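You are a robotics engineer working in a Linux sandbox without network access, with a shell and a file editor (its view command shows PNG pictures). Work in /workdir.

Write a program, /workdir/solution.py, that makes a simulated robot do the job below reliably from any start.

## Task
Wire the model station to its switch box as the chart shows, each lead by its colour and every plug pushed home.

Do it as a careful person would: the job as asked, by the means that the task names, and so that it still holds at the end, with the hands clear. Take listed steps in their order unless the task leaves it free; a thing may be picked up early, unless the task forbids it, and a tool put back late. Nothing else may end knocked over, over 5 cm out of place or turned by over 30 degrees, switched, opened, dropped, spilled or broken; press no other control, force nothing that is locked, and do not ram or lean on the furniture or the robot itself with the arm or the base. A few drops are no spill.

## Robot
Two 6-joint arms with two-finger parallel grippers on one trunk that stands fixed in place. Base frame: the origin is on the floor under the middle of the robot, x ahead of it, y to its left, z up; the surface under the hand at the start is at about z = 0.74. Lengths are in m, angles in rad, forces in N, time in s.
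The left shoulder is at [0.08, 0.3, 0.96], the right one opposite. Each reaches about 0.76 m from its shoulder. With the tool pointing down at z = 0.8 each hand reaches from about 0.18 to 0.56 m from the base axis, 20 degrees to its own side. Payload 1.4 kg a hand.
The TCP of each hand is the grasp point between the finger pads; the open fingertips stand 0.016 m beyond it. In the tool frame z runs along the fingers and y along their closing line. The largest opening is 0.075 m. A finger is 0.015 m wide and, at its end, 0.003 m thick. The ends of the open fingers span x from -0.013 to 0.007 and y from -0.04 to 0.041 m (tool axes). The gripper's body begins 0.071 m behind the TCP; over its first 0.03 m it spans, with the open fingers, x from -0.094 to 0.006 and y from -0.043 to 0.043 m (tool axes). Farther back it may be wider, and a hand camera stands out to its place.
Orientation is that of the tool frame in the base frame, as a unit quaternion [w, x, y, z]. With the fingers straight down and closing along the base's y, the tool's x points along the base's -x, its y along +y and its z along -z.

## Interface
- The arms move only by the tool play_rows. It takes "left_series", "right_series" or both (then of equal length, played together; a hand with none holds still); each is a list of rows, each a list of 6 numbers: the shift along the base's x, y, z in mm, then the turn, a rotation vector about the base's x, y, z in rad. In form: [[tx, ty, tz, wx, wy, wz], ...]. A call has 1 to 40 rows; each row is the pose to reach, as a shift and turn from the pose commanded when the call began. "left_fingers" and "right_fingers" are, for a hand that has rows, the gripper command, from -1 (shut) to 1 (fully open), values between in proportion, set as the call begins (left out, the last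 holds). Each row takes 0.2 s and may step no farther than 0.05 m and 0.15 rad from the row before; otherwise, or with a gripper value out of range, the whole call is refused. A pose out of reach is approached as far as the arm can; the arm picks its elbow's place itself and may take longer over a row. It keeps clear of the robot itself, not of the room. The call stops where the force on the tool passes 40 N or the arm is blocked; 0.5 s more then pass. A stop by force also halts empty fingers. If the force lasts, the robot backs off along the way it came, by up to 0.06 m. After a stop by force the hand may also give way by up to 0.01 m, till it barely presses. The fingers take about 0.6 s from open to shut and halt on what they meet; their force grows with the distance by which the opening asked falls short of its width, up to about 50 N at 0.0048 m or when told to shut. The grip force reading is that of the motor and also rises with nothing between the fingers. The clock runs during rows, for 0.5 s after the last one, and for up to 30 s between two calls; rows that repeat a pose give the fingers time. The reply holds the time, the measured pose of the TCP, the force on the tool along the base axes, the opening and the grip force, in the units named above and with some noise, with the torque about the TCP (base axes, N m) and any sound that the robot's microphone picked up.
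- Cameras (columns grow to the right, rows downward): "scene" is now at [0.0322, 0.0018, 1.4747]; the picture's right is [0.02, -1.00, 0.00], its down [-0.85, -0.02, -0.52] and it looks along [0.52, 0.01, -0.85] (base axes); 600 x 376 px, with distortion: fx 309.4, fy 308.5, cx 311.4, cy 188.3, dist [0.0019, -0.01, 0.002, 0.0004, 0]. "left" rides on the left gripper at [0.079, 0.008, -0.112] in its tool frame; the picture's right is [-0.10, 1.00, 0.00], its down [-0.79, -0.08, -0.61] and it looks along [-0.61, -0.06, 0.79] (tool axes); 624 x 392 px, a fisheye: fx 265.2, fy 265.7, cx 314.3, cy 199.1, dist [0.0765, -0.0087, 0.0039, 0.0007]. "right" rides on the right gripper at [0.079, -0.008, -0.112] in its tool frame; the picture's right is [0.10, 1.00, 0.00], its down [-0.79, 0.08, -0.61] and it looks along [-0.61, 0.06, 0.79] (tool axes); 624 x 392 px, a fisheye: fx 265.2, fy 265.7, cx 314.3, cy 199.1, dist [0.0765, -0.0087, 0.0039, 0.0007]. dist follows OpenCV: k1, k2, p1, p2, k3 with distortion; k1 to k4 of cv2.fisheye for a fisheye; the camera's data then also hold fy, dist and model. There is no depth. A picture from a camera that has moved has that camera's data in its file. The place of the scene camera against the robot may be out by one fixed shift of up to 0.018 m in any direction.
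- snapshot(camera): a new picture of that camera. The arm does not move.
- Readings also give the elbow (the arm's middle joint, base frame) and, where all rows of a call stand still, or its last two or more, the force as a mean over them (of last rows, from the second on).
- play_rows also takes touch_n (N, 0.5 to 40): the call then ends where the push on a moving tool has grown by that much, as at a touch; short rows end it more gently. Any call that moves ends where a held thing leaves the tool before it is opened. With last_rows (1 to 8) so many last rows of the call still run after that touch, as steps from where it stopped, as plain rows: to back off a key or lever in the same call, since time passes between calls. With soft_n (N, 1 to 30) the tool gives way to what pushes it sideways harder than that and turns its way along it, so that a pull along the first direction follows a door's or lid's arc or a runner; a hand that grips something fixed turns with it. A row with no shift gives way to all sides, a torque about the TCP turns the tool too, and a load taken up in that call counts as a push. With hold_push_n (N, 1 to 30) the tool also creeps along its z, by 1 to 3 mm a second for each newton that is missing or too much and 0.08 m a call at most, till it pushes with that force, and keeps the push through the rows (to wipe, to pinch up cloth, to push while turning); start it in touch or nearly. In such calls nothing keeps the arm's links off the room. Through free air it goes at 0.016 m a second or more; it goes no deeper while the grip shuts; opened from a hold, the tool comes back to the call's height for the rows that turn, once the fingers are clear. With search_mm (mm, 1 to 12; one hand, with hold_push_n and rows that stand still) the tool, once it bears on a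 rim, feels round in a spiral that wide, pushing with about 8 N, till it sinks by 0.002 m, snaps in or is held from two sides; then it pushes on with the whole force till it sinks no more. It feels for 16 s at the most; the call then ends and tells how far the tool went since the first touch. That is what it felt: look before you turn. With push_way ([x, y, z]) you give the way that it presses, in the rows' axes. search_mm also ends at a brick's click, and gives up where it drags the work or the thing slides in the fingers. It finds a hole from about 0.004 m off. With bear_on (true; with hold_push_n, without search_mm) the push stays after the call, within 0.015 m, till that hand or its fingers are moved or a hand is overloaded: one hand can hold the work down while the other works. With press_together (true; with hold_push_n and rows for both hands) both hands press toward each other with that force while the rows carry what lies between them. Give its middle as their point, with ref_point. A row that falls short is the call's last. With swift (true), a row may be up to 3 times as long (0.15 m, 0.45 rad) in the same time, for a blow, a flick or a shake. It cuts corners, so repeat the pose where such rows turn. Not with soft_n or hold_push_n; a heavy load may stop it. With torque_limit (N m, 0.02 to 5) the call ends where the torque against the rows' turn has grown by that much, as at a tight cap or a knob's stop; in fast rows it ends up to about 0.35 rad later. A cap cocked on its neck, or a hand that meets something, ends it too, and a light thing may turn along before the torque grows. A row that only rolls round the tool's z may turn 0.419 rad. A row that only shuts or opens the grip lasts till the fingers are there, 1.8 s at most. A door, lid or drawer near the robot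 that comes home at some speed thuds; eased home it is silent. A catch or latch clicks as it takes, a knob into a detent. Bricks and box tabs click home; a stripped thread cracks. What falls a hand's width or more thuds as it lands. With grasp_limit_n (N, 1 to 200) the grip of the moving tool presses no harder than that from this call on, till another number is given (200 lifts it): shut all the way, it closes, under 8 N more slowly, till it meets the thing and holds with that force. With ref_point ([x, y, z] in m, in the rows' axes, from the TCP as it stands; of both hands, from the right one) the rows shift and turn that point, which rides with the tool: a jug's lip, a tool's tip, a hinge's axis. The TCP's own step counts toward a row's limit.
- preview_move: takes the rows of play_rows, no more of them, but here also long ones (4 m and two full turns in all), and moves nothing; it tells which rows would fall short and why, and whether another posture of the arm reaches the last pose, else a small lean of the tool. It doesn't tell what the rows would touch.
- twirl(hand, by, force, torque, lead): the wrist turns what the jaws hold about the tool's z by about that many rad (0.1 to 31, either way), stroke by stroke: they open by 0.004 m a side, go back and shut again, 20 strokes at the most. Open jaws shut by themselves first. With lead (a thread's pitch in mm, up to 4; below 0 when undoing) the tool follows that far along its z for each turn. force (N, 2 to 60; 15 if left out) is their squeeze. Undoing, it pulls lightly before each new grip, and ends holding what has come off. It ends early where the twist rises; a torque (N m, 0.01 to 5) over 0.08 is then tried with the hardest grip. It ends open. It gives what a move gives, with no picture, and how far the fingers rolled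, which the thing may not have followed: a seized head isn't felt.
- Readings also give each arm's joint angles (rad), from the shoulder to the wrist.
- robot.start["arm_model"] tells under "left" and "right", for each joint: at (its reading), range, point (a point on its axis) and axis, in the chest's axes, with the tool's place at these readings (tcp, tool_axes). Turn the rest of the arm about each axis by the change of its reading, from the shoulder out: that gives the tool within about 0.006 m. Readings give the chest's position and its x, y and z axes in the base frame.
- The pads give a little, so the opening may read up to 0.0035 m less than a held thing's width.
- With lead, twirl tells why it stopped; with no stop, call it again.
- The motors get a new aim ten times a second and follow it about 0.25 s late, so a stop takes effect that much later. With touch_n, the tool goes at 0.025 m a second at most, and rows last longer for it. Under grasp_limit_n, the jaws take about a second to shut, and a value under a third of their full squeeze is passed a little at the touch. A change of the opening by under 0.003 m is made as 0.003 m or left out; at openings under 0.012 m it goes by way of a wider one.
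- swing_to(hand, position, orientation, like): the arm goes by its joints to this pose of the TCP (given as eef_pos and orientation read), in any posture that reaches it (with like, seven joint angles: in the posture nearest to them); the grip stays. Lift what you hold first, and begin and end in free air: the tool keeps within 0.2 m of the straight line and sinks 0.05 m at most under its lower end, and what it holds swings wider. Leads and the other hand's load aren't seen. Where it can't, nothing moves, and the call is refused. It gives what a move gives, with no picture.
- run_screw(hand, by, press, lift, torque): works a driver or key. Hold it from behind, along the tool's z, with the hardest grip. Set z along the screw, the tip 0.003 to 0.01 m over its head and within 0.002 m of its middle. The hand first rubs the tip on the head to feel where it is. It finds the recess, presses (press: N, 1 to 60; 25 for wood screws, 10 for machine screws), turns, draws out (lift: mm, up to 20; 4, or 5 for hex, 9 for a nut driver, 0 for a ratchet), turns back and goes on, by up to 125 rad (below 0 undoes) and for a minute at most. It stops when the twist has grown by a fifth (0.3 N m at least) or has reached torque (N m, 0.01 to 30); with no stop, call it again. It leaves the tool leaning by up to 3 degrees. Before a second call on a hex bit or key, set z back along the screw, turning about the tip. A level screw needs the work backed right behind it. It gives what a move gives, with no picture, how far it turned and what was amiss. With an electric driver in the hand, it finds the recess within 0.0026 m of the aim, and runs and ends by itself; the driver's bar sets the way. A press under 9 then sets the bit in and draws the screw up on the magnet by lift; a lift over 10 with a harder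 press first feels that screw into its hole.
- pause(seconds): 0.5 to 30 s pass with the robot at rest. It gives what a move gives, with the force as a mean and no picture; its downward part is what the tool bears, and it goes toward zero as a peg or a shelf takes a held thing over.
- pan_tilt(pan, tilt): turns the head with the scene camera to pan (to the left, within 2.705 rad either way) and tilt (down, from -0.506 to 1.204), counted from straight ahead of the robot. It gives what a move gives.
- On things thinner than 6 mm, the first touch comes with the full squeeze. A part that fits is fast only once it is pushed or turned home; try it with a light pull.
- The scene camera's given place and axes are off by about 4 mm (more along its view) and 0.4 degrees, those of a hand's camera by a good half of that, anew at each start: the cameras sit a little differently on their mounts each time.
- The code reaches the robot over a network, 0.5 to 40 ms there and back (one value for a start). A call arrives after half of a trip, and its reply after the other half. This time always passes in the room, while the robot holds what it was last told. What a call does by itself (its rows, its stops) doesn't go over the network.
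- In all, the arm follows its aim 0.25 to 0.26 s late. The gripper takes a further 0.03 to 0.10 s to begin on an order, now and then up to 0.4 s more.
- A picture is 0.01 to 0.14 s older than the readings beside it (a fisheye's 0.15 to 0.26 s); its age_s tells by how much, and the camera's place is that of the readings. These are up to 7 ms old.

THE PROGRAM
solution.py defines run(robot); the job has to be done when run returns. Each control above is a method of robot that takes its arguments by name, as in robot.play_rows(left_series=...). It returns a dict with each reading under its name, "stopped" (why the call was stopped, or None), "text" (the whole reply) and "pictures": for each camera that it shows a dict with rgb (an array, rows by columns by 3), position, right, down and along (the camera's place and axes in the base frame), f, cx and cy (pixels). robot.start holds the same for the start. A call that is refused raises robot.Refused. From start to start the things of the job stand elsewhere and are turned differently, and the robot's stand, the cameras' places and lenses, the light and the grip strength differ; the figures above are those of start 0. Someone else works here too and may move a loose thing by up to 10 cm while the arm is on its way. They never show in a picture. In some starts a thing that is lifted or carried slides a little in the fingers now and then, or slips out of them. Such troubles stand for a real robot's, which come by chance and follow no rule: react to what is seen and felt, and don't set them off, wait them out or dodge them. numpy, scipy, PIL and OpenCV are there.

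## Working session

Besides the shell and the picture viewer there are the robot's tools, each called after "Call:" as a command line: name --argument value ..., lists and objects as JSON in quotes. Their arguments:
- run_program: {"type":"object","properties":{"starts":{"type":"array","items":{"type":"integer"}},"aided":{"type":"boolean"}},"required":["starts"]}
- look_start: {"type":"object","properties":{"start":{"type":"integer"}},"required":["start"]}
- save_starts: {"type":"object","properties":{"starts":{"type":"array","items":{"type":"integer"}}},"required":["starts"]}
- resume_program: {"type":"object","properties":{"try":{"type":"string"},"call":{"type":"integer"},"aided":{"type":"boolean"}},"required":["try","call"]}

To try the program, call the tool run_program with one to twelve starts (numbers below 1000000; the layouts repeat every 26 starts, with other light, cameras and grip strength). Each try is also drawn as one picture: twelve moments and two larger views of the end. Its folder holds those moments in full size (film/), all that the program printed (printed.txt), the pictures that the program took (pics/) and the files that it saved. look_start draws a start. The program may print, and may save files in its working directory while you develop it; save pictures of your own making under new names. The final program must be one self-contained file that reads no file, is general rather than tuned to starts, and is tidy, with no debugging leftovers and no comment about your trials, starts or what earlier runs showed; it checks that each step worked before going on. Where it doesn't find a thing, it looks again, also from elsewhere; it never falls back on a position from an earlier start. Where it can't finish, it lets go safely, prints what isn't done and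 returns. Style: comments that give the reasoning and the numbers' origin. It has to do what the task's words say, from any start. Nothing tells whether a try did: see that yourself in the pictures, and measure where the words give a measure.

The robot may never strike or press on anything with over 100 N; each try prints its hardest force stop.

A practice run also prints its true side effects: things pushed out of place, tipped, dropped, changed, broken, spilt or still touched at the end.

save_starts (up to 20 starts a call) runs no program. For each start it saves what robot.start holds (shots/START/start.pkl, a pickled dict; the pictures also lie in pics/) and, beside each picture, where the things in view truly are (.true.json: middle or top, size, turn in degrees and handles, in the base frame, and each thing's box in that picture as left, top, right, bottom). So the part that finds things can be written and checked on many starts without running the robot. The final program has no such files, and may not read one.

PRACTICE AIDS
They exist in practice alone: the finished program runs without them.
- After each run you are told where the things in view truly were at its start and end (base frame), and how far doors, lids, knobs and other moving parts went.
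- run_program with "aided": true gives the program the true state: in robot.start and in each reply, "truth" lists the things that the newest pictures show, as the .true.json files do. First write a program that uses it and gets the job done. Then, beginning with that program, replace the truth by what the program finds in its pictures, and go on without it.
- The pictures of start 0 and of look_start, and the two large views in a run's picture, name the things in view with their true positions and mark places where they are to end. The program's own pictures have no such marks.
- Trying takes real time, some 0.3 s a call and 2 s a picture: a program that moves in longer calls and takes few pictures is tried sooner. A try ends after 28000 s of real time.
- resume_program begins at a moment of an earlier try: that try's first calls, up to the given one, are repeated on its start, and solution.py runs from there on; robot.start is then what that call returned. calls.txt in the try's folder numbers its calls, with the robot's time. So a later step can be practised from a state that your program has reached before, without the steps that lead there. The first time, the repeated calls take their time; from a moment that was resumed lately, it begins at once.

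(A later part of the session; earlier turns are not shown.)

```bash
cd /workdir && cat > story.sh <<'EOF'
#!/bin/bash
# story.sh RUN [from to]: the grips, lays and setbacks of a try
awk -v a=${2:-0} -v b=${3:-99999} '{n=$1; sub(/^!/,"",n); if ($1=="STOP") n=$2; if (n+0>=a && n+0<=b) print}' runs/$1/dev.txt | grep -E "^[0-9]+ (grip|lay|eased)|^!|^STOP" | sed -E 's/ 0\.74[0-9]+\]/]/g; s/([0-9]\.[0-9]{3})[0-9]/\1/g; s/\.0([] ])/\1/g; s/ 0.008 / /; s/True/D/; s/False/R/; s/eased \[([-0-9.]+).*\] /in \1 /; s/hand out of reach, approached as far as the arm can//' | cut -c1-150
EOF
chmod +x story.sh; ./story.sh 016_start0; echo; ./story.sh 016_start17
```

```text
54 grip (purple 0) black right body [35 0 0] R [0.347 -0.185] (0 0 0 0 0 0)
68 lay [0.384 -0.243] 90 0.371
83 grip (purple 0) purple right body [35 0 0] D [0.437 -0.239] (0 0 0 0 0 0)
129 in 14.2 0.010 : snap
133 grip (purple 1) purple right body [35 0 0] D [0.463 -0.241] (0 0 0 1 0 0)
178 in 14.3 0.011 : snap
182 grip (black 0) black right body [35 0 0] D [0.309 -0.177] (0 0 0 0 0 0)
227 in 14.2 0.011 : snap
231 grip (orange 0) black right cord [0.000 0.000 0.000] R [0.388 -0.217] (3 5 7 6 0 0)
244 lay [0.346 -0.242] -30 0.477
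258 grip (orange 0) orange right body [35 0 0] D [0.297 -0.268] (0 0 0 0 0 0)
304 in 14.5 0.010 : snap
308 grip (orange 1) orange right pin [0.000 0.000 0.000] R [0.343 -0.256] (12 12 0 0 12 12)
321 lay [0.405 -0.274] -60 0.226
334 grip (orange 1) orange right body [35 0 0] D [0.406 -0.270] (0 0 0 0 0 0)
378 in 13.7 0.011 : snap
383 grip (red 0) red left body [35 0 0] R [0.362 0.163] (0 0 0 0 0 0)
396 lay [0.451 0.324] -90 0.650
412 grip (red 0) red left body [35 0 0] D [0.414 0.181] (0 0 1 1 0 0)
!544 red0: the pin does not find the hole
544 lay [0.350 0.206] 0 0.298
559 grip (red 0) red left body [35 0 0] D [0.351 0.207] (0 0 0 0 0 0)
!689 red0: the pin does not find the hole
689 lay [0.449 0.205] 0 0.349
706 grip (red 0) red left body [35 0 0] D [0.451 0.204] (0 0 0 0 0 0)
762 in 14 0.011 : snap
766 grip (red 1) red left pin [0.000 0.000 0.000] R [0.414 0.289] (12 9 0 0 7 9)
779 lay [0.431 0.325] 0 0.266
792 grip (red 1) red left body [35 0 0] D [0.430 0.322] (0 0 0 0 0 0)
848 in 14.7 0.011 : snap
852 grip (yellow 0) yellow left body [35 0 0] D [0.386 0.249] (0 0 0 0 0 0)
!984 yellow0: the pin does not find the hole
984 lay [0.449 0.206] 0 0.454
1002 grip (yellow 0) yellow left body [35 0 0] D [0.449 0.204] (0 0 0 0 0 0)
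1067 in 14.7 0.010 : snap
1071 grip (yellow 1) yellow left body [35 0 0] D [0.403 0.243] (0 0 0 0 0 0)
1114 in 13.9 0.010 : snap
1118 grip (blue 0) blue left body [35 10 0] D [0.596 0.300] (0 0 0 0 0 0)
!1122 blue0: the plug is not where it was
1125 grip (blue 0) blue left body [35 10 0] D [0.597 0.300] (0 0 0 0 0 0)
!1129 blue0: the plug is not where it was
1130 grip (blue 0) blue left body [35 10 20] D [0.636 0.295] (0 0 0 1 0 0)
!1273 blue0: the pin does not find the hole
1273 lay [0.449 0.206] 0 0.688
STOP 1290 ['stopped in row 1 (left hand): the force on the tool passed its limit at 40 N (the readings are from after the stop); the commanded pose is
1293 grip (blue 0) blue left body [7 0 30] D [0.456 0.204] (3 4 12 12 12 12)
!1295 blue0: the plug is not where it was
1295 grip (green 0) green left cord [0.000 0.000 0.000] R [0.466 0.245] (12 12 12 12 0 0)
1308 lay [0.450 0.327] -90 0.284
1321 grip (green 0) green left body [0 0 20] D [0.435 0.328] (0 0 0 0 0 0)
1424 in 14 0.011 
1436 in 12.9 0.011 
1461 in 12.6 0.011 
1475 in 13.1 0.011 
1482 grip (green 1) green left body [35 0 0] D [0.448 0.219] (2 4 3 0 9 12)
1528 in 15.6 0.011 : snap
1533 grip (black 1) black right body [35 0 0] D [0.348 -0.240] (0 0 0 0 0 0)
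1581 in 14.6 0.010 : snap
1586 grip (blue 0) blue left pin [15 0 -180] R [0.416 0.147] (9 8 1 2 12 12)
!1588 blue0: the plug is not where it was
1590 grip (blue 0) blue right body 0.004 [40 -10 -40] D [0.517 -0.039] (7 5 12 12 12 12)
!1593 blue0: the plug is not where it was
1595 grip (blue 0) blue right cord 0.004 [15 -10 30] R [0.517 -0.038] (10 6 12 12 12 12)
!1606 blue0: a finger has landed on something
1609 grip (blue 0) blue right cord 0.004 [15 -10 30] R [0.517 -0.038] (12 12 12 12 12 12)
!1620 blue0: a finger has landed on something
1623 grip (blue 0) blue right cord 0.004 [15 -10 30] R [0.517 -0.038] (9 6 12 12 12 12)
!1634 blue0: a finger has landed on something
1673 in 13 0.011 
1687 in 12.2 0.011 
1739 in 12.5 0.011 
1750 in 13.5 0.011 
1798 in 12.9 0.011 
1812 in 13.1 0.011 
!seated 12 unsure {('green', 0)} missing {('blue', 0), ('blue', 1)} 25 12 1822

52 grip (purple 0) purple right body [35 0 -10] D [0.534 -0.376] (0 0 0 0 0 0)
103 in 13.5 0.011 : snap
107 grip (purple 1) purple right body [35 0 0] D [0.459 -0.352] (0 0 1 2 0 0)
152 in 6.4 0.011 
164 in 13.9 0.011 
184 in 13.4 0.011 : snap
188 grip (black 0) black right body [35 0 0] D [0.378 -0.308] (0 0 0 0 0 0)
!320 black0: the pin does not find the hole
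320 lay [0.364 -0.051] 0 0.567
335 grip (black 0) black right body [35 0 0] D [0.365 -0.053] (0 0 0 0 0 0)
379 in 14.6 0.011 : snap
383 grip (orange 0) orange right body [7 0 -20] D [0.288 -0.355] (0 0 0 0 0 0)
430 in 14.3 0.011 : snap
434 grip (orange 1) orange right body [35 0 0] D [0.340 -0.306] (0 0 0 0 0 0)
478 in 13.8 0.011 : snap
483 grip (red 0) red left body [35 0 0] D [0.324 0.238] (0 0 10 10 0 0)
530 in 13.8 0.010 : snap
534 grip (red 1) red left body 0.004 [35 0 0] D [0.364 0.240] (10 6 12 12 8 9)
!536 red1: the plug is not where it was
536 grip (red 1) red left cord [0 0 -180] R [0.363 0.240] (12 11 6 9 3 4)
!538 red1: the plug is not where it was
538 grip (red 1) red left body 0.004 [35 0 0] D [0.364 0.239] (7 5 12 12 8 8)
593 in 14.8 0.011 : snap
597 grip (yellow 0) yellow right body [15 0 -10] D [0.365 0.096] (12 12 12 12 12 12)
!610 yellow0: a finger has landed on something
615 grip (yellow 0) yellow right body [25 0 0] D [0.374 0.119] (12 12 12 12 6 9)
!746 yellow0: the pin does not find the hole
746 lay [0.323 -0.051] 30 0.814
761 grip (yellow 0) yellow right body [35 0 0] D [0.322 -0.055] (0 0 0 0 0 0)
806 in 14.7 0.011 : snap
811 grip (yellow 1) yellow right body 0.004 [31 0 0] D [0.383 0.111] (5 0 12 12 4 1)
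857 in 5.5 0.011 
870 in 15.7 0.011 : snap
875 grip (blue 0) blue left body [35 0 10] D [0.638 0.268] (0 0 0 0 0 0)
!1019 blue0: the pin does not find the hole
1019 lay [0.347 0.187] 0 0.740
1038 grip (blue 0) blue left body [35 0 0] D [0.343 0.185] (0 0 0 0 0 0)
1085 in 14.1 0.011 : snap
1089 grip (blue 1) blue left pin [0.000 0.000 0.000] R [0.447 0.197] (8 8 0 0 12 12)
1102 lay [0.326 0.128] 60 0.697
1117 grip (blue 1) blue left body [35 0 0] D [0.325 0.127] (0 0 0 0 0 0)
1161 in 13.2 0.011 : snap
STOP 1162 ["left : row 1 (row 1: the arm can't take that pose from this posture; short by 0 m and 0.052 rad)"]
1165 grip (green 0) green left body [35 0 0] D [0.406 0.192] (0 0 1 0 0 0)
!1176 green0: a finger has landed on something
1179 grip (green 0) green left body [35 0 0] D [0.406 0.193] (0 0 1 0 0 0)
!1190 green0: a finger has landed on something
1193 grip (green 0) green left body [35 0 0] D [0.428 0.167] (1 0 0 0 0 0)
!1204 green0: a finger has landed on something
1207 grip (green 0) green left body [35 0 0] D [0.406 0.192] (0 0 1 0 0 0)
!1218 green0: a finger has landed on something
1222 grip (black 1) black right body [35 0 0] D [0.408 -0.283] (3 3 0 0 0 1)
1268 in 14.2 0.011 : snap
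1273 grip (green 0) green left body 0.004 [35 0 0] D [0.428 0.168] (1 0 0 0 0 0)
!1284 green0: a finger has landed on something
1287 grip (green 0) green left body [35 0 0] D [0.407 0.192] (0 0 7 1 0 0)
!1298 green0: a finger has landed on something
1301 grip (green 0) green left body 0.004 [35 0 0] D [0.426 0.170] (7 1 0 0 0 0)
!1313 green0: the fingers do not hold the plug by its body (0 m)
1317 grip (green 0) green left cord [0.000 0.000 0.000] R [0.404 0.192] (10 8 12 12 0 0)
!1328 green0: a finger has landed on something
1331 grip (green 0) green left cord [0.000 0.000 0.000] R [0.417 0.175] (12 12 0 0 0 0)
!1342 green0: a finger has landed on something
STOP 1364 ['left : row 1 (row 1: joint 4 at its end (1 is at the shoulder); short by 0.011 m and 0 rad)']
```

View /workdir/runs/016_start0/film.png

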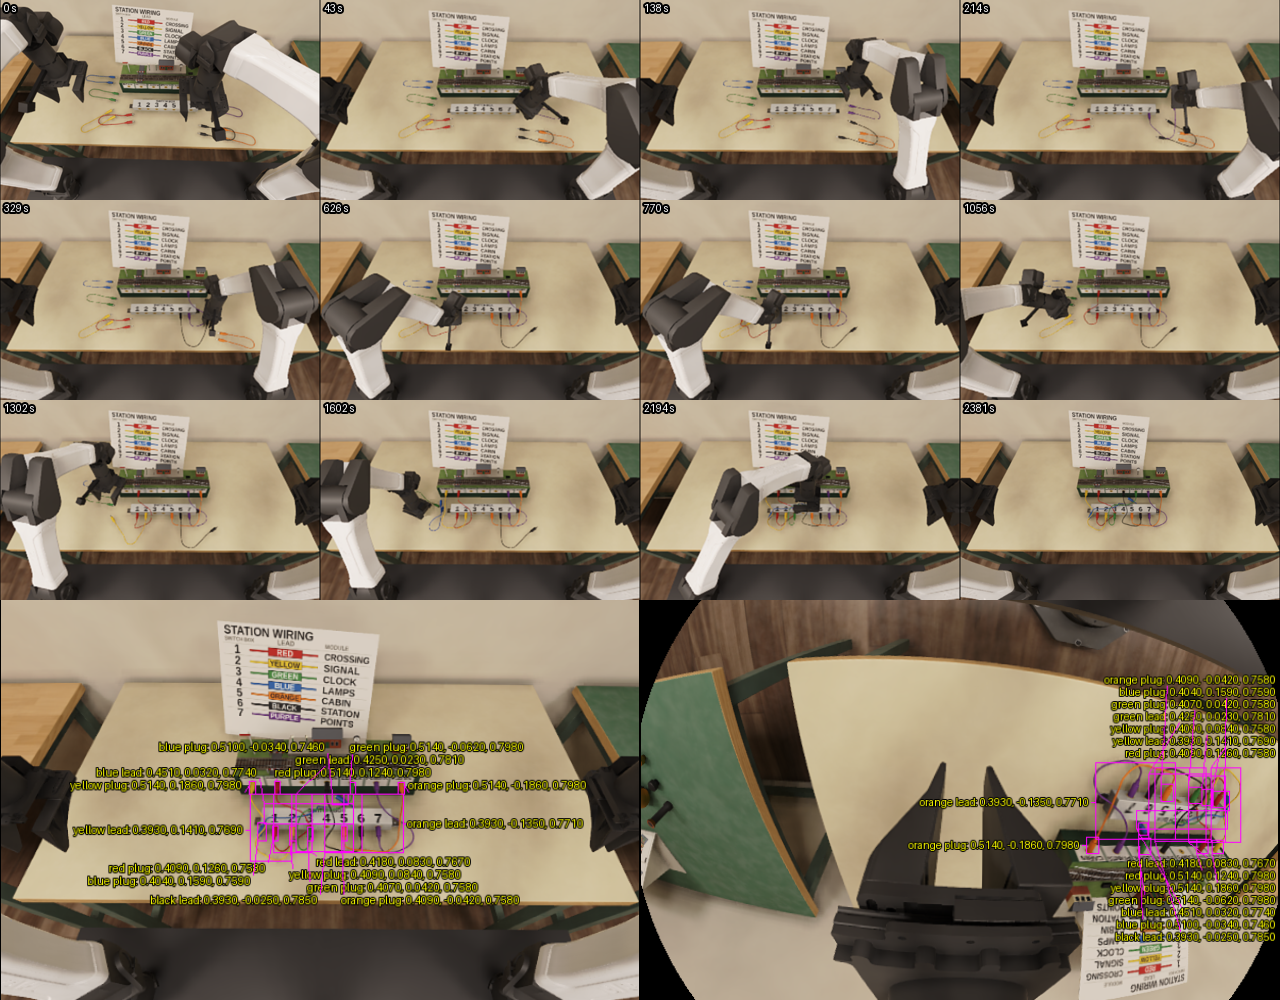

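```bash
cd /workdir && awk '{n=$1; sub(/^!/,"",n); if (n+0>=412 && n+0<=762) print}' runs/016_start0/dev.txt | grep -vE " spot | options " | sed -E 's/([0-9]\.[0-9]{4})[0-9]*/\1/g' | cut -c1-200
```

```text
412 grip (red 0) red left body 0.008 [35.0 0.0 0.0] True [0.4141 0.1818 0.7460] (0 0 1 1 0 0)
416 plug [0.4133 0.1819 0.7464] [0.0104 -0.9999 0.0003] 0.779 (([0.4420 0.3230 0.7460] 90) ([0.4020 0.1850 0.7460] 90))
423 down [0.2 -0.2 1.5] [-1.8 0.1 5.6]
425 held [-0.0079 0.0000 0.0196] [-0.8194 -0.0000 0.5733] 0.0108
440 touch [1.0 -15.0 -0.7] [-4.6 -0.5 -1.0]
441 nose [-0.0079 0.0000 0.0196] [-0.0088 -0.0006 0.0192] 0.4847 True (([0.4140 0.3070 0.7470] 88) ([0.3950 0.1110 0.7540] 89))
452 poke [0.0000 0.0000] [-0.1099 0.2955 -0.0716] [1.8 -1.0 -0.3] [1.8 -1.0 -0.3] 1.546 [-6.4 0.6 0.6]
462 poke [-0.5000 1.0000] [-0.5526 -0.4273 0.8094] [1.7 -0.8 1.1] [1.7 -0.8 1.1] 1.546 [-5.8 1.3 1.1]
472 poke [0.0 -1.5] [-1.5 0.7 -2.9] [1.8 -1.0 -2.8] [1.8 -1.0 -2.8] 1.546 [-6.4 -0.5 0.1]
482 poke [-1.0000 -1.0000] [0.1 -1.1 -0.6] [1.8 -1.3 -1.1] [1.8 -1.3 -1.1] 1.546 [-5.9 0.4 0.5]
492 poke [0.5 2.0] [-0.6 0.3 2.8] [1.7 0.3 1.6] [1.7 0.3 1.6] 1.546 [-6.8 1.2 2.3]
502 poke [1.5 -0.5] [-0.8 1.7 -1.2] [1.7 1.7 -1.6] [1.7 1.7 -1.6] 1.546 [-4.7 -0.3 0.4]
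512 poke [1.5 1.0] [-0.8 1.2 1.1] [1.7 1.6 0.9] [1.7 1.6 0.9] 1.546 [-6.8 0.3 1.6]
522 poke [-1.0 -2.0] [-0.2 -1.8 -1.6] [1.7 -1.6 -2.6] [1.7 -1.6 -2.6] 1.546 [-6.4 0.2 0.2]
532 poke [-1.5 1.5] [-0.1 -1.8 2.1] [1.8 -1.9 0.6] [1.8 -1.9 0.6] 1.546 [-6.1 0.1 0.5]
542 poke [0.0 -2.0] [-0.6 -0.3 -2.5] [1.6 -0.5 -2.0] [1.6 -0.5 -2.0] 1.546 [-5.8 0.0 1.5]
!544 red0: the pin does not find the hole
544 lay [0.3503 0.2060 0.7460] 0 0.298
559 grip (red 0) red left body 0.008 [35.0 0.0 0.0] True [0.3511 0.2074 0.7460] (0 0 0 0 0 0)
563 plug [0.3495 0.2078 0.7467] [0.9738 -0.2273 0.0003] 0.8837 (([0.4050 0.2930 0.7460] 90) ([0.3410 0.2110 0.7460] 89))
570 down [-0.5265 0.2940 0.1985] [-2.4 -0.1 6.1]
572 held [-0.0091 0.0000 0.0187] [-0.8227 0.0000 0.5684] 0.011
585 touch [0.9 -15.4 -0.3] [-6.5 0.9 0.6]
586 nose [-0.0091 0.0000 0.0187] [-0.0095 -0.0007 0.0166] 0.4601 False (([0.4030 0.2940 0.7470] 88) ([0.3950 0.1110 0.7530] 88))
597 poke [0.0000 0.0000] [0.2780 -0.8355 0.0171] [0.5452 -0.5341 -0.2947] [0.5452 -0.5341 -0.2947] 0.0013 [-3.7 -3.1 1.3]
607 poke [0.5000 0.0000] [-0.8767 0.3868 -0.2504] [0.4 1.4 -1.4] [0.4 1.4 -1.4] 0.0013 [-6.2 -0.5 1.1]
617 poke [0.5 1.5] [-0.3 -0.2 2.3] [0.3780 0.8039 -0.1074] [0.3780 0.8039 -0.1074] 0.0013 [-7.6 0.0 0.6]
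627 poke [0.0 -2.0] [0.2 -0.7 -2.0] [0.6 -0.2 -3.1] [0.6 -0.2 -3.1] 0.0013 [-4.7 -0.3 0.2]
637 poke [1.5 0.5] [-1.0 2.4 0.2] [0.2 2.1 -1.3] [0.2 2.1 -1.3] 0.0013 [-5.7 0.4 -0.1]
647 poke [1.0 -2.0] [-0.4 0.8 -2.8] [0.3 1.8 -3.2] [0.3 1.8 -3.2] 0.0013 [-8.3 1.7 0.6]
657 poke [1.0 1.5] [-1.6 1.8 0.3] [0.2720 0.6021 -0.0121] [0.2720 0.6021 -0.0121] 0.0013 [-5.9 -0.5 0.5]
667 poke [-1.5 1.0] [-1.0 -2.1 0.7] [0.5 -1.0 0.0] [0.5 -1.0 0.0] 0.0013 [-6.2 -0.8 1.0]
677 poke [0.5 1.5] [-0.1 0.4 2.3] [0.4699 0.9144 0.3331] [0.4699 0.9144 0.3331] 0.0013 [-7.1 0.4 0.4]
687 poke [1.0 -1.5] [-0.3 1.6 -2.0] [0.6 1.0 -2.4] [0.6 1.0 -2.4] 0.0013 [-5.4 -0.4 0.1]
!689 red0: the pin does not find the hole
689 lay [0.4498 0.2057 0.7460] 0 0.3497
706 grip (red 0) red left body 0.008 [35.0 0.0 0.0] True [0.4519 0.2047 0.7460] (0 0 0 0 0 0)
710 plug [0.4509 0.2048 0.7466] [0.9997 0.0260 0.0003] 0.8346 (([0.4050 0.2940 0.7470] 88) ([0.4420 0.2090 0.7460] 90))
717 down [-1.2 0.1 -0.0] [-1.3 1.3 5.6]
719 held [-0.0102 0.0000 0.0192] [-0.8199 -0.0000 0.5725] 0.0108
735 touch [1.6 -15.4 -0.9] [-6.1 0.0 0.7]
736 nose [-0.0102 0.0000 0.0192] [-0.0109 -0.0009 0.0184] 0.5148 True (([0.4040 0.2940 0.7470] 87) ([0.3950 0.1110 0.7540] 89))
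747 poke [0.0000 0.0000] [-0.3158 0.5967 0.4006] [1.0 -0.3 0.7] [1.0 -0.3 0.7] 1.662 [-5.1 -0.1 -0.6]
758 poke [-0.5000 -1.0000] [-1.2 -0.4 -1.7] [3.2 -0.6 0.1] [7.6 -1.0 -0.1] 1.662 [-7.3 2.0 -1.6]
759 push 11 21 [9.3 -1.2 -0.4] [-12.2 1.8 -1.9]  (([0.4040 0.2940 0.7470] 87) ([0.3870 0.1270 0.7540] 90))
760 push 14 21 [12.4 -1.3 -0.5] [-13.0 -0.3 -1.0] : snap (([0.4040 0.2940 0.7470] 87) ([0.3870 0.1270 0.7540] 90))
762 eased [14.0 -0.6 -0.1] 0.011 : snap
```

```bash
cd /workdir && cat > t41.py <<'EOF'
import re,sys,glob,numpy as np,pickle
P=pickle.load(open('poses.pkl','rb'))
W={"red": (0, 1), "yellow": (1, 0), "green": (2, 4), "blue": (3, 2), "orange": (4, 6), "black": (5, 3),"purple": (6, 5)}
num=lambda s:[float(x) for x in s.split()]
for d in sorted(glob.glob(f'runs/{sys.argv[1]}*')):
    s=int(d.split('start')[1])%26; Y=round(P[s][1]/.05)*.05
    out=[];cur=None
    for l in open(d+'/dev.txt'):
        w=l.split()
        if len(w)<2: continue
        if w[1]=='grip': cur=dict(col=w[4],end=int(w[3][0]),arm=w[5][0],tilt=num(re.findall(r'\[(.*?)\]',l)[0])[0],pokes=0,ok=False,e=None)
        elif w[1]=='touch': cur['touch']=num(re.findall(r'\[(.*?)\]',l)[0]); out.append(cur)
        elif w[1]=='nose':
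            A=[num(x) for x in re.findall(r'\[(.*?)\]',l)]; cur['tr']='True' in l
            t=np.radians(cur['tilt']); cur['dz']=-((A[1][0]-A[0][0])*np.sin(t)+(A[1][2]-A[0][2])*np.cos(t))*1000
            k=W[cur['col']][cur['end']]; y=Y+(3-k)*(.042,.062)[cur['end']]; z=(.758,.7975)[cur['end']]
            T=[a for a in A[2:] if abs(a[2]-z)<.0095 and abs(abs(a[1]-y)-.015)<.01]
            if T: cur['e']=((T[0][1]-y)*1000-cur['touch'][1],(T[0][2]-z)*1000-cur['touch'][2]-cur['dz'])
        elif w[1]=='poke': cur['pokes']+=1; A=re.findall(r'\[(.*?)\]',l); cur['last']=num(A[3]); cur['face']=float(l.split(']')[4].split()[0])
        elif w[1]=='push': cur['ok']=True
    print(d[5:])
    for arm in 'lr':
        for end in (0,1):
            print('  ',arm,end,' | '.join(f"{c['col'][:3]}{'' if c['tilt']==35 else '@%d'%c['tilt']} {c['pokes']}{'' if c['ok'] else 'X'}{'' if c.get('tr') else ' U'} n{c.get('dz',0):+.0f}"+(f" y{c['e'][0]:+.0f} z{c['e'][1]:+.0f}" if c['e'] else '') for c in out if c['arm']==arm and c['end']==end))
EOF
python t41.py 016
```

```text
016_start0
   l 0 red 10X n+1 y+0 z-4 | red 10X U n+2 y+0 z-7 | red 2 n+1 y+0 z-4 | yel 10X U n+2 y+0 z-7 | yel 3 n+1 y-2 z-4 | blu 10X n+2 y-1 z-5 | gre@0 6 n+1 y+0 z-2
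   l 1 red 2 n+1 y-2 z-4 | yel 1 n+1 y-1 z-5 | gre 1 n+1 y-2 z-2
   r 0 pur 1 n+1 | bla 1 n+0 | ora 1 n+0 y+1 z-3
   r 1 pur 1 n+1 | ora 1 n+0 y+2 z-1 | bla 1 n+0
016_start10
   l 0 red@15 1 n+1 y-1 z-0 | yel@0 1 n-0 y-1 z+0 | blu@31 1 n-2 y+0 z-0 | gre@7 2 n+1 y-1 z-1
   l 1 red 1 n+0 y+0 z+0 | yel 1 n+0 y-1 z-1 | blu 1 n+2 y-2 z-0 | gre 1 n+1 y-2 z-1 | bla@31 4 n+5
   r 0 pur 2 n-1 | bla 1 n-1 | ora 1 n+0 y+2 z-2
   r 1 pur 1 n-0 | ora 1 n-0 y+1 z+0
016_start13
   l 0 yel 2 n+0 y-1 z-2 | blu 1 n+0 y-1 z-4 | gre 1 n+0 y-1 z-3
   l 1 red 1 n+2 y+0 z-3 | yel 1 n+2 y-1 z-3 | blu 2 n+1 y-0 z-2 | gre 1 n+2 y-0 z-2
   r 0 pur 2 n+0 | bla 1 n+0 | ora 1 n+1 y-0 z-4 | red@40 10X U n+6 y-1 z-8 | red 2 n+3 y+0 z-5
   r 1 pur 1 n+0 | ora 1 n+0 y-0 z-3 | bla 1 n+1
016_start14
   l 0 red@31 10X n-0 y+1 z-3 | red@31 10X n+1 y-0 z-3 | red@31 1 n-0 y+1 z-4 | blu@15 1 n-2 y+1 z-2
   l 1 red 10X n-1 y-1 z-1
   r 0 pur@15 1 n-3 | bla@15 1 n-0 | ora@25 1 n+1 y+4 z-1
   r 1 pur 1 n+0 | bla 1 n-0
016_start16
   l 0 red@0 1 n+1 y-1 z+0
   l 1 bla 1 n+2
   r 0 pur@0 1 n-0 | bla@0 1 n+1 | ora@0 1 n+1 y+0 z-1 | blu@0 1 n+2 y-1 z-4
   r 1 pur 1 n+3
016_start17
   l 0 red 1 n-1 y+1 z+1 | blu 10X n+3 y+0 z-6 | blu 1 n+1 y+1 z-4
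   l 1 red 2 n+0 y-1 z-3 | blu 1 n+1 y+1 z-3
   r 0 pur 1 n+0 | bla 10X U n+2 | bla 1 n+1 | ora@7 1 n+1 y+1 z-3 | yel@25 10X n+3 y-0 z-3 | yel 1 n+1 y+3 z-0
   r 1 pur 1 n+0 | ora 1 n+2 y+2 z-3 | yel@31 1 n+2 y-1 z-3 | bla 1 n+0
016_start19
   l 0 red@0 4 n+1 y-1 z-3 | yel@0 10X U n+5 y+0 z-5 | yel@0 2 n+4 y-1 z+1 | blu@0 10X U n+2 y-1 z-7 | blu@0 10X U n+4 y+1 z-9 | gre@0 10X U n+4 y+0 z-7 | gre@0 10X U n+5 y+1 z-9 | gre@0 10X U n+5 y+1 z-9 | gre@0 10X U n+6 y-0 z-8
   l 1 yel 1 n+0 y-0 z-3
   r 0 bla@0 1 n-0 | ora@0 1 U n+4 y+1 z-7 | blu@0 10X U n+3 y+1 z-7 | blu@0 1 n+1 y+2 z-2 | gre@0 10X n+3 y+1 z-3 | gre@0 10X n-3 y+1 z+0 | gre@0 10 n+1 y+2 z-1
   r 1 ora 1 n+2 y+1 z-2 | bla 4 n+2 | blu 1 n+2 y+2 z-2
016_start2
   l 0 pur 10X U n+2 | red@31 10X U n+1 y-1 z-6 | red 10X n-0 y-0 z-3 | red 2 n-1 y-1 z-3 | yel@15 10X U n+1 y-1 z-4 | yel 10X U n-0 y-1 z-5 | blu 1 U n-0 y-1 z-5 | gre 2 n+1 y-2 z-2 | yel 6 n+4 y-1 z-5
   l 1 ora 1 n-1 y-2 z-3 | red 1 n+0 y-2 z-4 | blu@31 1 n+1 y-0 z-2 | gre 1 n+1 y-2 z-5 | yel 1 n+0 y-1 z-4
   r 0 pur 10X U n-2 | pur 10X U n+2 | pur 1 n+1 | bla 1 n+0 | ora 3 n+1 y+1 z-7
   r 1 pur 1 n+2 | bla 2 n+1
016_start21
   l 0 red@15 1 n+1 y-1 z-1 | yel 10X U n+1 y-1 z-6 | yel 1 n+1 y-1 z-4 | gre 1 n-1 y-1 z-3 | blu 2 n-0 y-1 z-3
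   l 1 red 1 n+1 y-2 z-4 | bla 3 n+1 | blu 1 n-0 y-2 z-5
   r 0 pur 1 n-4 | bla 1 n+0 | ora 1 n-0 y+1 z-2
   r 1 pur 1 n+0 | ora 1 n-0 y-0 z-1
016_start3
   l 0 red@25 1 n-0 y-1 z-0 | yel@25 1 n-0 y-1 z-0 | blu@25 1 n-6 y-1 z+1 | gre@25 1 n-2 y-3 z-1
   l 1 red 1 n-1 y-3 z-1 | yel 1 n-1 y-3 z-1 | blu 1 n-0 y-2 z-0 | gre 1 n-0 y-2 z-0
   r 0 pur 1 n+0
   r 1 pur 2 n+1
016_start4
   l 0 red 1 n+1 y-0 z-3 | yel 2 n+0 y-0 z-4 | blu 1 n-1 y+0 z-5 | gre 10X n-0 y-0 z-5 | gre 1 n+1 y-0 z-4
   l 1 red 1 n+0 y+0 z-2 | yel 1 n+1 y-0 z-3 | blu 1 n+1 y-1 z-1 | gre 1 n+0 y-2 z-0
   r 0 pur 1 n-1 | ora 1 n-0 y+0 z-4
   r 1 pur 10X n+1 | ora 1 n-0 y+1 z-1
016_start8
   l 0 red@0 1 n+0 y-1 z-2 | yel@0 1 n-1 y-2 z-3 | gre@0 1 n-0 y-1 z-5 | blu@0 3 n-1 y-2 z-2
   l 1 yel 1 n+2 y-1 z-2 | yel 1 n+0 y-3 z-2 | gre 1 n+3 y-2 z-3 | blu 1 n+2 y-1 z-3
   r 0 bla@0 1 n+1 | ora@0 1 n+1 y+3 z-0
   r 1 bla 10X n+0 | bla 10X n+1 | bla 10X n+1 | bla 1 n+1
```

```bash
cd /workdir && cat > part.sh <<'EOF'
#!/bin/bash
awk -v a=$2 -v b=$3 '{n=$1; sub(/^!/,"",n); if ($1=="STOP") n=$2; if (n+0>=a && n+0<=b) print}' runs/$1/dev.txt | grep -vE "${4:- spot | options }" | sed -E 's/([0-9]\.[0-9]{3})[0-9]*/\1/g' | cut -c1-${5:-200}
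EOF
chmod +x part.sh; ./part.sh 016_start17 1162 1220 " spot [^g]"; echo; ./part.sh 016_start4 1 330 " spot [^pb]| spot blue| cal | push |options"
```

```text
STOP 1162 ["left hand out of reach, approached as far as the arm can: row 1 (row 1: the arm can't take that pose from this posture; short by 0.0 m and 0.052 rad)"]
1163 options ((green -0.3))
1165 spot green (([0.406 0.192 0.746] -88 0.9 16 0) ([0.427 0.167 0.746] -98 0.9 16 0.5))
1165 options ((green 3.2) (green -0.3))
1165 grip (green 0) green left body 0.008 [35.0 0.0 0.0] True [0.406 0.192 0.746] (0 0 1 0 0 0)
1167 spot green (([0.405 0.192 0.746] -89 0.91 16 3.1) ([0.427 0.167 0.746] -98 0.91 16 0.7))
1169 plug [0.405 0.192 0.746] [0.023 -0.999 0.000] 0.811 (([0.398 0.195 0.746] 90) ([0.420 0.170 0.746] 90))
1176 down [15.7 -1.3 12.2] [-0.4 -1.7 4.7]
!1176 green0: a finger has landed on something
1177 options ((green 0.4))
1179 spot green (([0.406 0.193 0.746] -88 0.84 17 0) ([0.428 0.167 0.746] -98 0.89 17 0.5))
1179 options ((green 3.2) (green 2.7))
1179 grip (green 0) green left body 0.008 [35.0 0.0 0.0] True [0.406 0.193 0.746] (0 0 1 0 0 0)
1181 spot green (([0.406 0.192 0.746] -88 0.92 17 2.1) ([0.427 0.167 0.746] -98 0.91 17 1))
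1183 plug [0.406 0.193 0.746] [0.024 -0.999 0.000] 0.745 (([0.398 0.195 0.746] 90) ([0.420 0.170 0.746] 90))
1190 down [16.2 -1.0 12.4] [1.4 -0.3 3.0]
!1190 green0: a finger has landed on something
1191 options ((green 0.4))
1193 spot green (([0.428 0.167 0.746] -98 0.89 18 0.5) ([0.406 0.192 0.746] -89 0.84 18 0))
1193 options ((green 3.2) (green 5.7))
1193 grip (green 0) green left body 0.008 [35.0 0.0 0.0] True [0.428 0.167 0.746] (1 0 0 0 0 0)
1195 spot green (([0.406 0.191 0.746] -89 0.83 18 1.8) ([0.427 0.166 0.746] -99 0.85 18 2.6))
1197 plug [0.427 0.165 0.745] [-0.149 -0.988 0.000] 0.742 (([0.398 0.195 0.746] 90) ([0.420 0.170 0.746] 90))
1204 down [16.9 -2.8 12.3] [1.4 -1.5 3.8]
!1204 green0: a finger has landed on something
1205 options ((green 7.5))
1207 spot green (([0.428 0.167 0.746] -99 0.87 19 0.3) ([0.406 0.192 0.746] -88 0.9 19 0))
1207 options ((green 5.7) (green 6))
1207 grip (green 0) green left body 0.008 [35.0 0.0 0.0] True [0.406 0.192 0.746] (0 0 1 0 0 0)
1209 spot green (([0.406 0.192 0.746] -88 0.91 19 3.1) ([0.427 0.167 0.746] -98 0.9 19 1))
1211 plug [0.406 0.192 0.746] [0.026 -0.999 -0.000] 0.773 (([0.398 0.195 0.746] 90) ([0.420 0.171 0.746] 90))
1218 down [18.2 -2.2 12.3] [-0.3 0.5 4.6]
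!1218 green0: a finger has landed on something
1219 options ((black 8.2))

4 rig [0.540 0.002 -0.010] 0.928
33 spot black ()
33 spot purple ()
35 spot black (([0.441 -0.245 0.745] 103 0.8 0 0) ([0.401 -0.255 0.746] 106 0.64 0 0))
35 spot purple (([0.544 -0.283 0.745] 66 0.75 -1 0) ([0.581 -0.298 0.746] 67 0.72 -1 0))
37 spot black (([0.444 -0.243 0.746] 103 0.74 0 0) ([0.405 -0.253 0.746] 104 0.67 0 0))
37 spot purple (([0.583 -0.296 0.745] 68 0.77 0 0) ([0.546 -0.281 0.745] 68 0.78 0 0))
39 spot black ()
39 spot purple (([0.582 -0.296 0.745] 69 0.85 0 0) ([0.545 -0.282 0.745] 69 0.83 0 0))
41 spot black ()
41 spot purple (([0.544 -0.283 0.745] 70 0.42 -1 0))
43 spot black (([0.441 -0.244 0.745] 105 0.71 -1 0) ([0.403 -0.253 0.745] 104 0.69 -1 0))
43 spot purple ()
46 spot black ()
46 spot purple ()
48 spot black ()
48 spot purple ()
50 spot black ()
50 spot purple ()
52 spot black ()
52 spot purple ()
54 spot black ()
54 spot purple ()
54 grip (purple 0) purple right body 0.008 [35.0 0.0 0.0] True [0.545 -0.282 0.745] (0 0 1 1 0 0)
57 spot purple (([0.580 -0.297 0.745] 69 0.69 -1 0) ([0.543 -0.282 0.745] 69 0.6 0 0))
59 plug [0.544 -0.281 0.744] [0.361 0.932 -0.000] 0.498 
66 down [-0.556 -0.589 -0.619] [-1.4 -0.1 3.6]
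68 held [-0.009 0.000 0.018] [-0.820 -0.000 0.571] 0.011
89 touch [3.9 15.3 1.5] [-6.3 0.7 0.1]
90 nose [-0.009 0.000 0.018] [-0.006 0.001 0.016] 0.442 True 
102 poke [0.000 0.000] [-0.345 0.045 0.158] [3.6 0.3 -0.4] [7.6 0.8 -0.7] 0.031 [-8.7 -1.2 0.2]
107 eased [13.5 0.0 -0.6] 0.010 : snap
STOP 108 ["right hand out of reach, approached as far as the arm can: row 1 (row 1: the arm can't take that pose from this posture; short by 0.0 m and 0.052 rad)"]
111 spot black ()
111 spot purple ()
113 spot black ()
113 spot purple ()
115 spot black (([0.444 -0.245 0.746] 103 0.68 1 2.2))
115 spot purple (([0.475 -0.295 0.745] -41 0.82 1 3.2))
115 grip (purple 1) purple right body 0.004 [35.0 0.0 0.0] True [0.475 -0.295 0.745] (3 2 0 1 5 8)
117 spot purple (([0.474 -0.296 0.745] -41 0.74 1 2.2))
119 plug [0.475 -0.297 0.744] [0.759 -0.650 -0.000] 0.567 
126 down [14.6 1.2 11.1] [0.1 1.3 3.5]
!126 purple1: a finger has landed on something
129 spot black (([0.442 -0.244 0.746] 103 0.68 2 2.6))
129 spot purple (([0.472 -0.292 0.746] -41 0.82 2 4.5))
129 grip (purple 1) purple right body 0.008 [35.0 0.0 0.0] True [0.472 -0.292 0.746] (5 4 0 0 7 10)
131 spot purple (([0.475 -0.296 0.745] -41 0.77 2 2.2))
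133 plug [0.475 -0.297 0.745] [0.752 -0.658 -0.000] 0.533 
140 down [3.8 2.5 2.2] [-1.5 0.8 1.5]
142 held [-0.006 0.000 0.019] [-0.832 0.000 0.554] 0.010
!150 purple1: the cord is caught
150 lay [0.528 -0.296 0.746] 0 1.074
168 spot black (([0.442 -0.245 0.746] 103 0.62 3 1))
168 spot purple (([0.532 -0.283 0.745] -19 0.86 3 0))
168 grip (purple 1) purple right body 0.008 [35.0 0.0 0.0] True [0.532 -0.283 0.745] (0 0 0 1 0 0)
170 spot purple (([0.532 -0.284 0.745] -18 0.85 3 0))
172 plug [0.533 -0.285 0.744] [0.951 -0.309 -0.000] 0.772 
179 down [4.5 2.1 3.7] [-4.7 -0.7 1.6]
181 held [-0.005 0.000 0.018] [-0.834 0.000 0.550] 0.010
!195 purple1: the cord is caught
195 lay [0.366 -0.027 0.746] 0 1.186
211 spot black ()
211 spot purple (([0.376 -0.019 0.745] 64 0.69 4 0))
211 grip (purple 1) purple right body 0.008 [35.0 0.0 0.0] True [0.376 -0.019 0.745] (0 0 1 1 0 0)
213 spot purple (([0.377 -0.019 0.745] 64 0.61 4 0))
215 plug [0.377 -0.018 0.744] [0.435 0.900 -0.000] 0.461 
222 down [2.8 -0.6 0.7] [-1.3 -0.5 2.5]
224 held [-0.008 0.000 0.018] [-0.839 -0.000 0.542] 0.010
237 touch [2.2 -10.8 4.1] [-10.2 1.2 0.6]
238 nose [-0.008 0.000 0.018] [-0.007 0.000 0.016] 0.545 True 
249 poke [0.000 0.000] [0.6 1.6 5.5] [0.7 1.8 4.6] [0.7 1.8 4.6] 0.694 [-10.1 -1.8 1.9]
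259 poke [0.000 0.000] [0.7 1.8 4.8] [0.7 2.3 4.1] [0.7 2.3 4.1] 0.694 [-9.7 -1.9 -0.3]
269 poke [0.000 0.000] [0.8 1.9 4.7] [0.8 2.2 3.9] [0.8 2.2 3.9] 0.694 [-9.2 0.5 0.1]
279 poke [0.000 0.000] [0.8 1.9 4.4] [0.9 2.5 3.8] [0.9 2.5 3.8] 0.694 [-5.4 0.1 1.5]
289 poke [0.000 0.000] [0.8 3.0 4.6] [0.8 3.5 3.7] [0.8 3.5 3.7] 0.694 [-9.6 0.1 0.4]
299 poke [0.000 0.000] [1.0 2.5 4.1] [1.0 3.0 3.8] [1.0 3.0 3.8] 0.694 [-10.3 -0.6 1.2]
309 poke [0.000 0.000] [1.0 2.1 5.3] [0.9 2.7 5.1] [0.9 2.7 5.1] 0.694 [-8.6 -0.2 0.7]
319 poke [0.000 0.000] [0.8 2.5 4.9] [1.0 2.7 4.3] [1.0 2.7 4.3] 0.694 [-8.8 0.4 0.9]
329 poke [0.000 0.000] [0.9 1.6 4.8] [0.8 2.2 4.4] [0.8 2.2 4.4] 0.694 [-9.4 -1.5 1.5]
```

```bash
cd /workdir && python - <<'EOF'
from dv import *
st,C,L=load('011')
print(C[60][2]['text']); print(list(C[60][2]))
import glob
for r in glob.glob('runs/*/log.pkl'):
    try: x=pickle.load(open(r,'rb'))
    except Exception as e: continue
    if len(x)<3: continue
    for c in x[1]:
        if c[0]=='swing_to' or 'out of reach' in c[2].get('text','') and c[0]=='play_rows': print(r,c[0],c[2]['text'][:700]); break
EOF
for s in 0 2 3 4 8 10 13 14 16 17 19 21; do echo "== $s"; grep -B1 STOP runs/016_start$s/dev.txt | grep -v '^--' | sed -E 's/hand out of reach, approached as far as the arm can//; s/\(the readings.*//; s/the arm can.t take that pose from this posture/POSTURE/' | awk '/^STOP/{print substr($0,1,125) "   <- " substr(p,1,28)} {p=$0}' | head -5; done
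```

```text
time_s: 76.0
left_eef_pos: [0.3892, 0.1284, 0.7671]
left_orientation: [0.293, 0.013, 0.956, 0.015]
left_force: [-2.9, 1.4, -0.7]
left_mean force: [-4.18, 1.2, -0.64]
left_ft_torque: [0.06, 0.11, 0.03]
left_finger_gap: 0.0108
left_grip_force: 57.8
left_joint angles: [0.576, 0.463, 0.0, 2.276, -0.103, 1.899, 0.463]
left_elbow: [0.1759, 0.2251, 1.1961]
right_eef_pos: [0.3918, -0.0785, 0.7956]
right_orientation: [0.153, -0.621, 0.753, 0.155]
right_force: [-0.9, -1.4, -0.2]
right_mean force: [-1.41, -0.89, 0.33]
right_ft_torque: [0.02, 0.02, 0.02]
right_finger_gap: 0.0752
right_grip_force: 0.0
right_joint angles: [0.518, 0.56, 0.0, 1.874, 0.447, 1.215, -0.815]
right_elbow: [0.199, -0.221, 1.1839]
left joints allow a turn about the tool's z of: [2.618, -1.571]
chest position: [0.0001, 0.0001, 0.9599]
chest axes: [[1.0, 0.0, 0.0], [0.0, 1.0, 0.0], [0.0, 0.0, 1.0]]
head pan, tilt: [-0.021, 1.004]
['stopped', 'text', 'time_s', 'left_eef_pos', 'left_orientation', 'left_force', 'left_mean force', 'left_ft_torque', 'left_finger_gap', 'left_grip_force', 'left_joint angles', 'left_elbow', 'right_eef_pos', 'right_orientation', 'right_force', 'right_mean force', 'right_ft_torque', 'right_finger_gap', 'right_grip_force', 'right_joint angles', 'right_elbow', "left joints allow a turn about the tool's z of", 'chest position', 'chest axes', 'head pan, tilt', 'truth', 'pictures']
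runs/010_start4/log.pkl play_rows time_s: 65.8
left_eef_pos: [0.3649, 0.129, 0.7641]
left_orientation: [0.299, 0.014, 0.954, 0.014]
left_force: [-0.3, 0.0, -0.1]
left_ft_torque: [-0.01, 0.01, -0.02]
left_finger_gap: 0.0108
left_grip_force: 57.8
left_joint angles: [0.62, 0.421, 0.0, 2.379, -0.164, 1.925, 0.499]
left_elbow: [0.1641, 0.2258, 1.201]
right_eef_pos: [0.3925, -0.0376, 0.8976]
right_orientation: [0.179, -0.603, 0.757, 0.174]
right_force: [1.0, 1.4, -1.2]
right_ft_torque: [0.0, 0.01, -0.01]
right_finger_gap: 0.0752
right_grip_force: 0.0
right_joint angles: [0.586, 0.426, 0.0, 1.653, 0.717, 1.196, -0.693]
right_elbow: [0.168, -0.2288, 1.2]
right hand out of reach, approached as far as the arm can: row 14 (row 14: the 
== 0
STOP 1290 ['stopped in row 1 (left hand): the force on the tool passed its limit at 40 N    <- 1273 lay [0.4493 0.2068 0.74
== 2
STOP 330 ['stopped in row 5 (right hand): the force on the tool passed its limit at 40 N    <- 329 down [-0.2 0.1 2.1] [-2.
STOP 1286 ['stopped in row 2 (left hand): the force on the tool passed its limit at 40 N    <- 1276 lay [0.3935 0.3112 0.74
STOP 1736 ['stopped in row 3 (left hand): the force on the tool passed its limit at 40 N    <- 1734 down [0.1 -0.1 1.1] [-4
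STOP 2408 ['stopped in row 1 (left hand): the force on the tool passed its limit at 40 N    <- 2398 lay [0.3533 0.3404 0.74
== 3
STOP 139 ["right : row 1 (row 1: POSTURE; short by 0.0 m and 0.07 rad)"]   <- 138 eased [14.1 0.4 0.1] 0.0
STOP 172 ['right : row 1 (row 1: joint 4 at its end (1 is at the shoulder); short by 0.017 m and 0.0 rad)']   <- 171 spot purple (([0.4174 -0
STOP 228 ["right : row 1 (row 1: POSTURE; short by 0.0 m and 0.07 rad)"]   <- 227 eased [10.3 -2.0 0.9] 0.
STOP 1015 ['right : row 1 (row 1: joint 4 at its end (1 is at the shoulder); short by 0.018 m and 0.0 rad)']   <- 1014 spot black ()
== 4
STOP 108 ["right : row 1 (row 1: POSTURE; short by 0.0 m and 0.052 rad)"]   <- 107 eased [13.5 0.0 -0.6] 0.
STOP 1318 ['right : row 12 (row 12: joint 4 at its end (1 is at the shoulder); short by 0.014 m and 0.017 rad)']   <- 1317 spot purple ()
STOP 1456 ["right : row 1 (row 1: POSTURE; short by 0.0 m and 0.07 rad)"]   <- 1455 eased [13.3 0.0 -0.1] 0
== 8
STOP 185 ['stopped in row 5 (right hand): the arm was blocked (hand on something outside); the commanded pose is now the meas   <- 184 push 20 22 [11.0 -0.4 -0
STOP 213 ['stopped in row 6 (left hand): the arm was blocked (hand on something outside); the commanded pose is now the measu   <- 212 push 20 24 [12.1 1.9 -0.
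STOP 3726 ['stopped in row 4 (left hand): the force on the tool passed its limit at 40 N    <- 3725 push 20 22 [5.8 2.5 -0.
STOP 3740 ['stopped in row 3 (left hand): the force on the tool passed its limit at 40 N    <- 3739 spot yellow (([0.3955 0
STOP 3959 ['stopped in row 6 (left hand): the arm was blocked (hand on something outside); the commanded pose is now the meas   <- 3958 push 20 24 [13.8 1.7 -0
== 10
== 13
== 14
STOP 123 ['stopped in row 1 (right hand): the force on the tool passed its limit at 40 N    <- 122 down [-0.8667 -0.2767 -0
STOP 296 ["left : row 1 (row 1: POSTURE; short by 0.0 m and 0.052 rad)"]   <- 295 eased [15.1 0.1 -0.4] 0.
STOP 351 ["left : row 8 (row 8: POSTURE; short by 0.011 m and 0.052 rad)"]   <- 348 grip (orange 1) orange l
STOP 790 ["left : row 1 (row 1: POSTURE; short by 0.0 m and 0.052 rad)"]   <- 789 eased [13.7 0.4 -0.4] 0.
STOP 912 ["left : row 13 (row 13: POSTURE; short by 0.01 m and 0.052 rad)"]   <- 911 options ((blue 3.9) (blu
== 16
STOP 181 ['stopped in row 3 (right hand): the force on the tool passed its limit at 40 N    <- 180 down [0.4655 0.4563 -0.2
STOP 340 ["right : row 1 (row 1: POSTURE; short by 0.0 m and 0.07 rad)"]   <- 339 eased [15.2 -0.7 -0.4] 0
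STOP 352 ['right : row 13 (row 13: joint 4 at its end (1 is at the shoulder); short by 0.012 m and 0.035 rad)']   <- 351 spot black ()
== 17
STOP 1162 ["left : row 1 (row 1: POSTURE; short by 0.0 m and 0.052 rad)"]   <- 1161 eased [13.2 0.5 0.3] 0.
STOP 1364 ['left : row 1 (row 1: joint 4 at its end (1 is at the shoulder); short by 0.011 m and 0.0 rad)']   <- 1363 inspect red 0 [-0.8173 
== 19
STOP 215 ['stopped in row 6 (right hand): the arm was blocked (hand on something outside); the commanded pose is now the meas   <- 214 push 20 23 [11.0 -3.9 3.
STOP 304 ['stopped in row 5 (right hand): the force on the tool passed its limit at 40 N    <- 303 push 17 20 [8.6 -0.9 -0.
STOP 465 ["left : row 25 (row 25: the arm would meet the robot's body; short by 0.009 m and 0.052 rad)"]   <- 462 grip (red 1) red left co
STOP 498 ["left : row 21 (row 21: the arm would meet the robot's body; short by 0.008 m and 0.052 rad)"]   <- 496 grip (red 1) red left bo
STOP 2053 ["left : row 1 (row 1: the arm would meet the robot's body; short by 0.006 m and 0.017 rad)"]   <- 2047 plug [0.1566 0.1074 0.7
== 21
STOP 2389 ["left : row 12 (row 12: POSTURE; short by 0.004 m and 0.0 rad)"]   <- 2388 spot black (([0.4312 -0
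STOP 3263 ['stopped in row 11 (left hand): the force on the tool passed its limit at 43 N    <- !3259 green1: the cord is caTraceback (most recent call last):
  File "<stdin>", line 10, in <module>
AttributeError: 'str' object has no attribute 'get'
```

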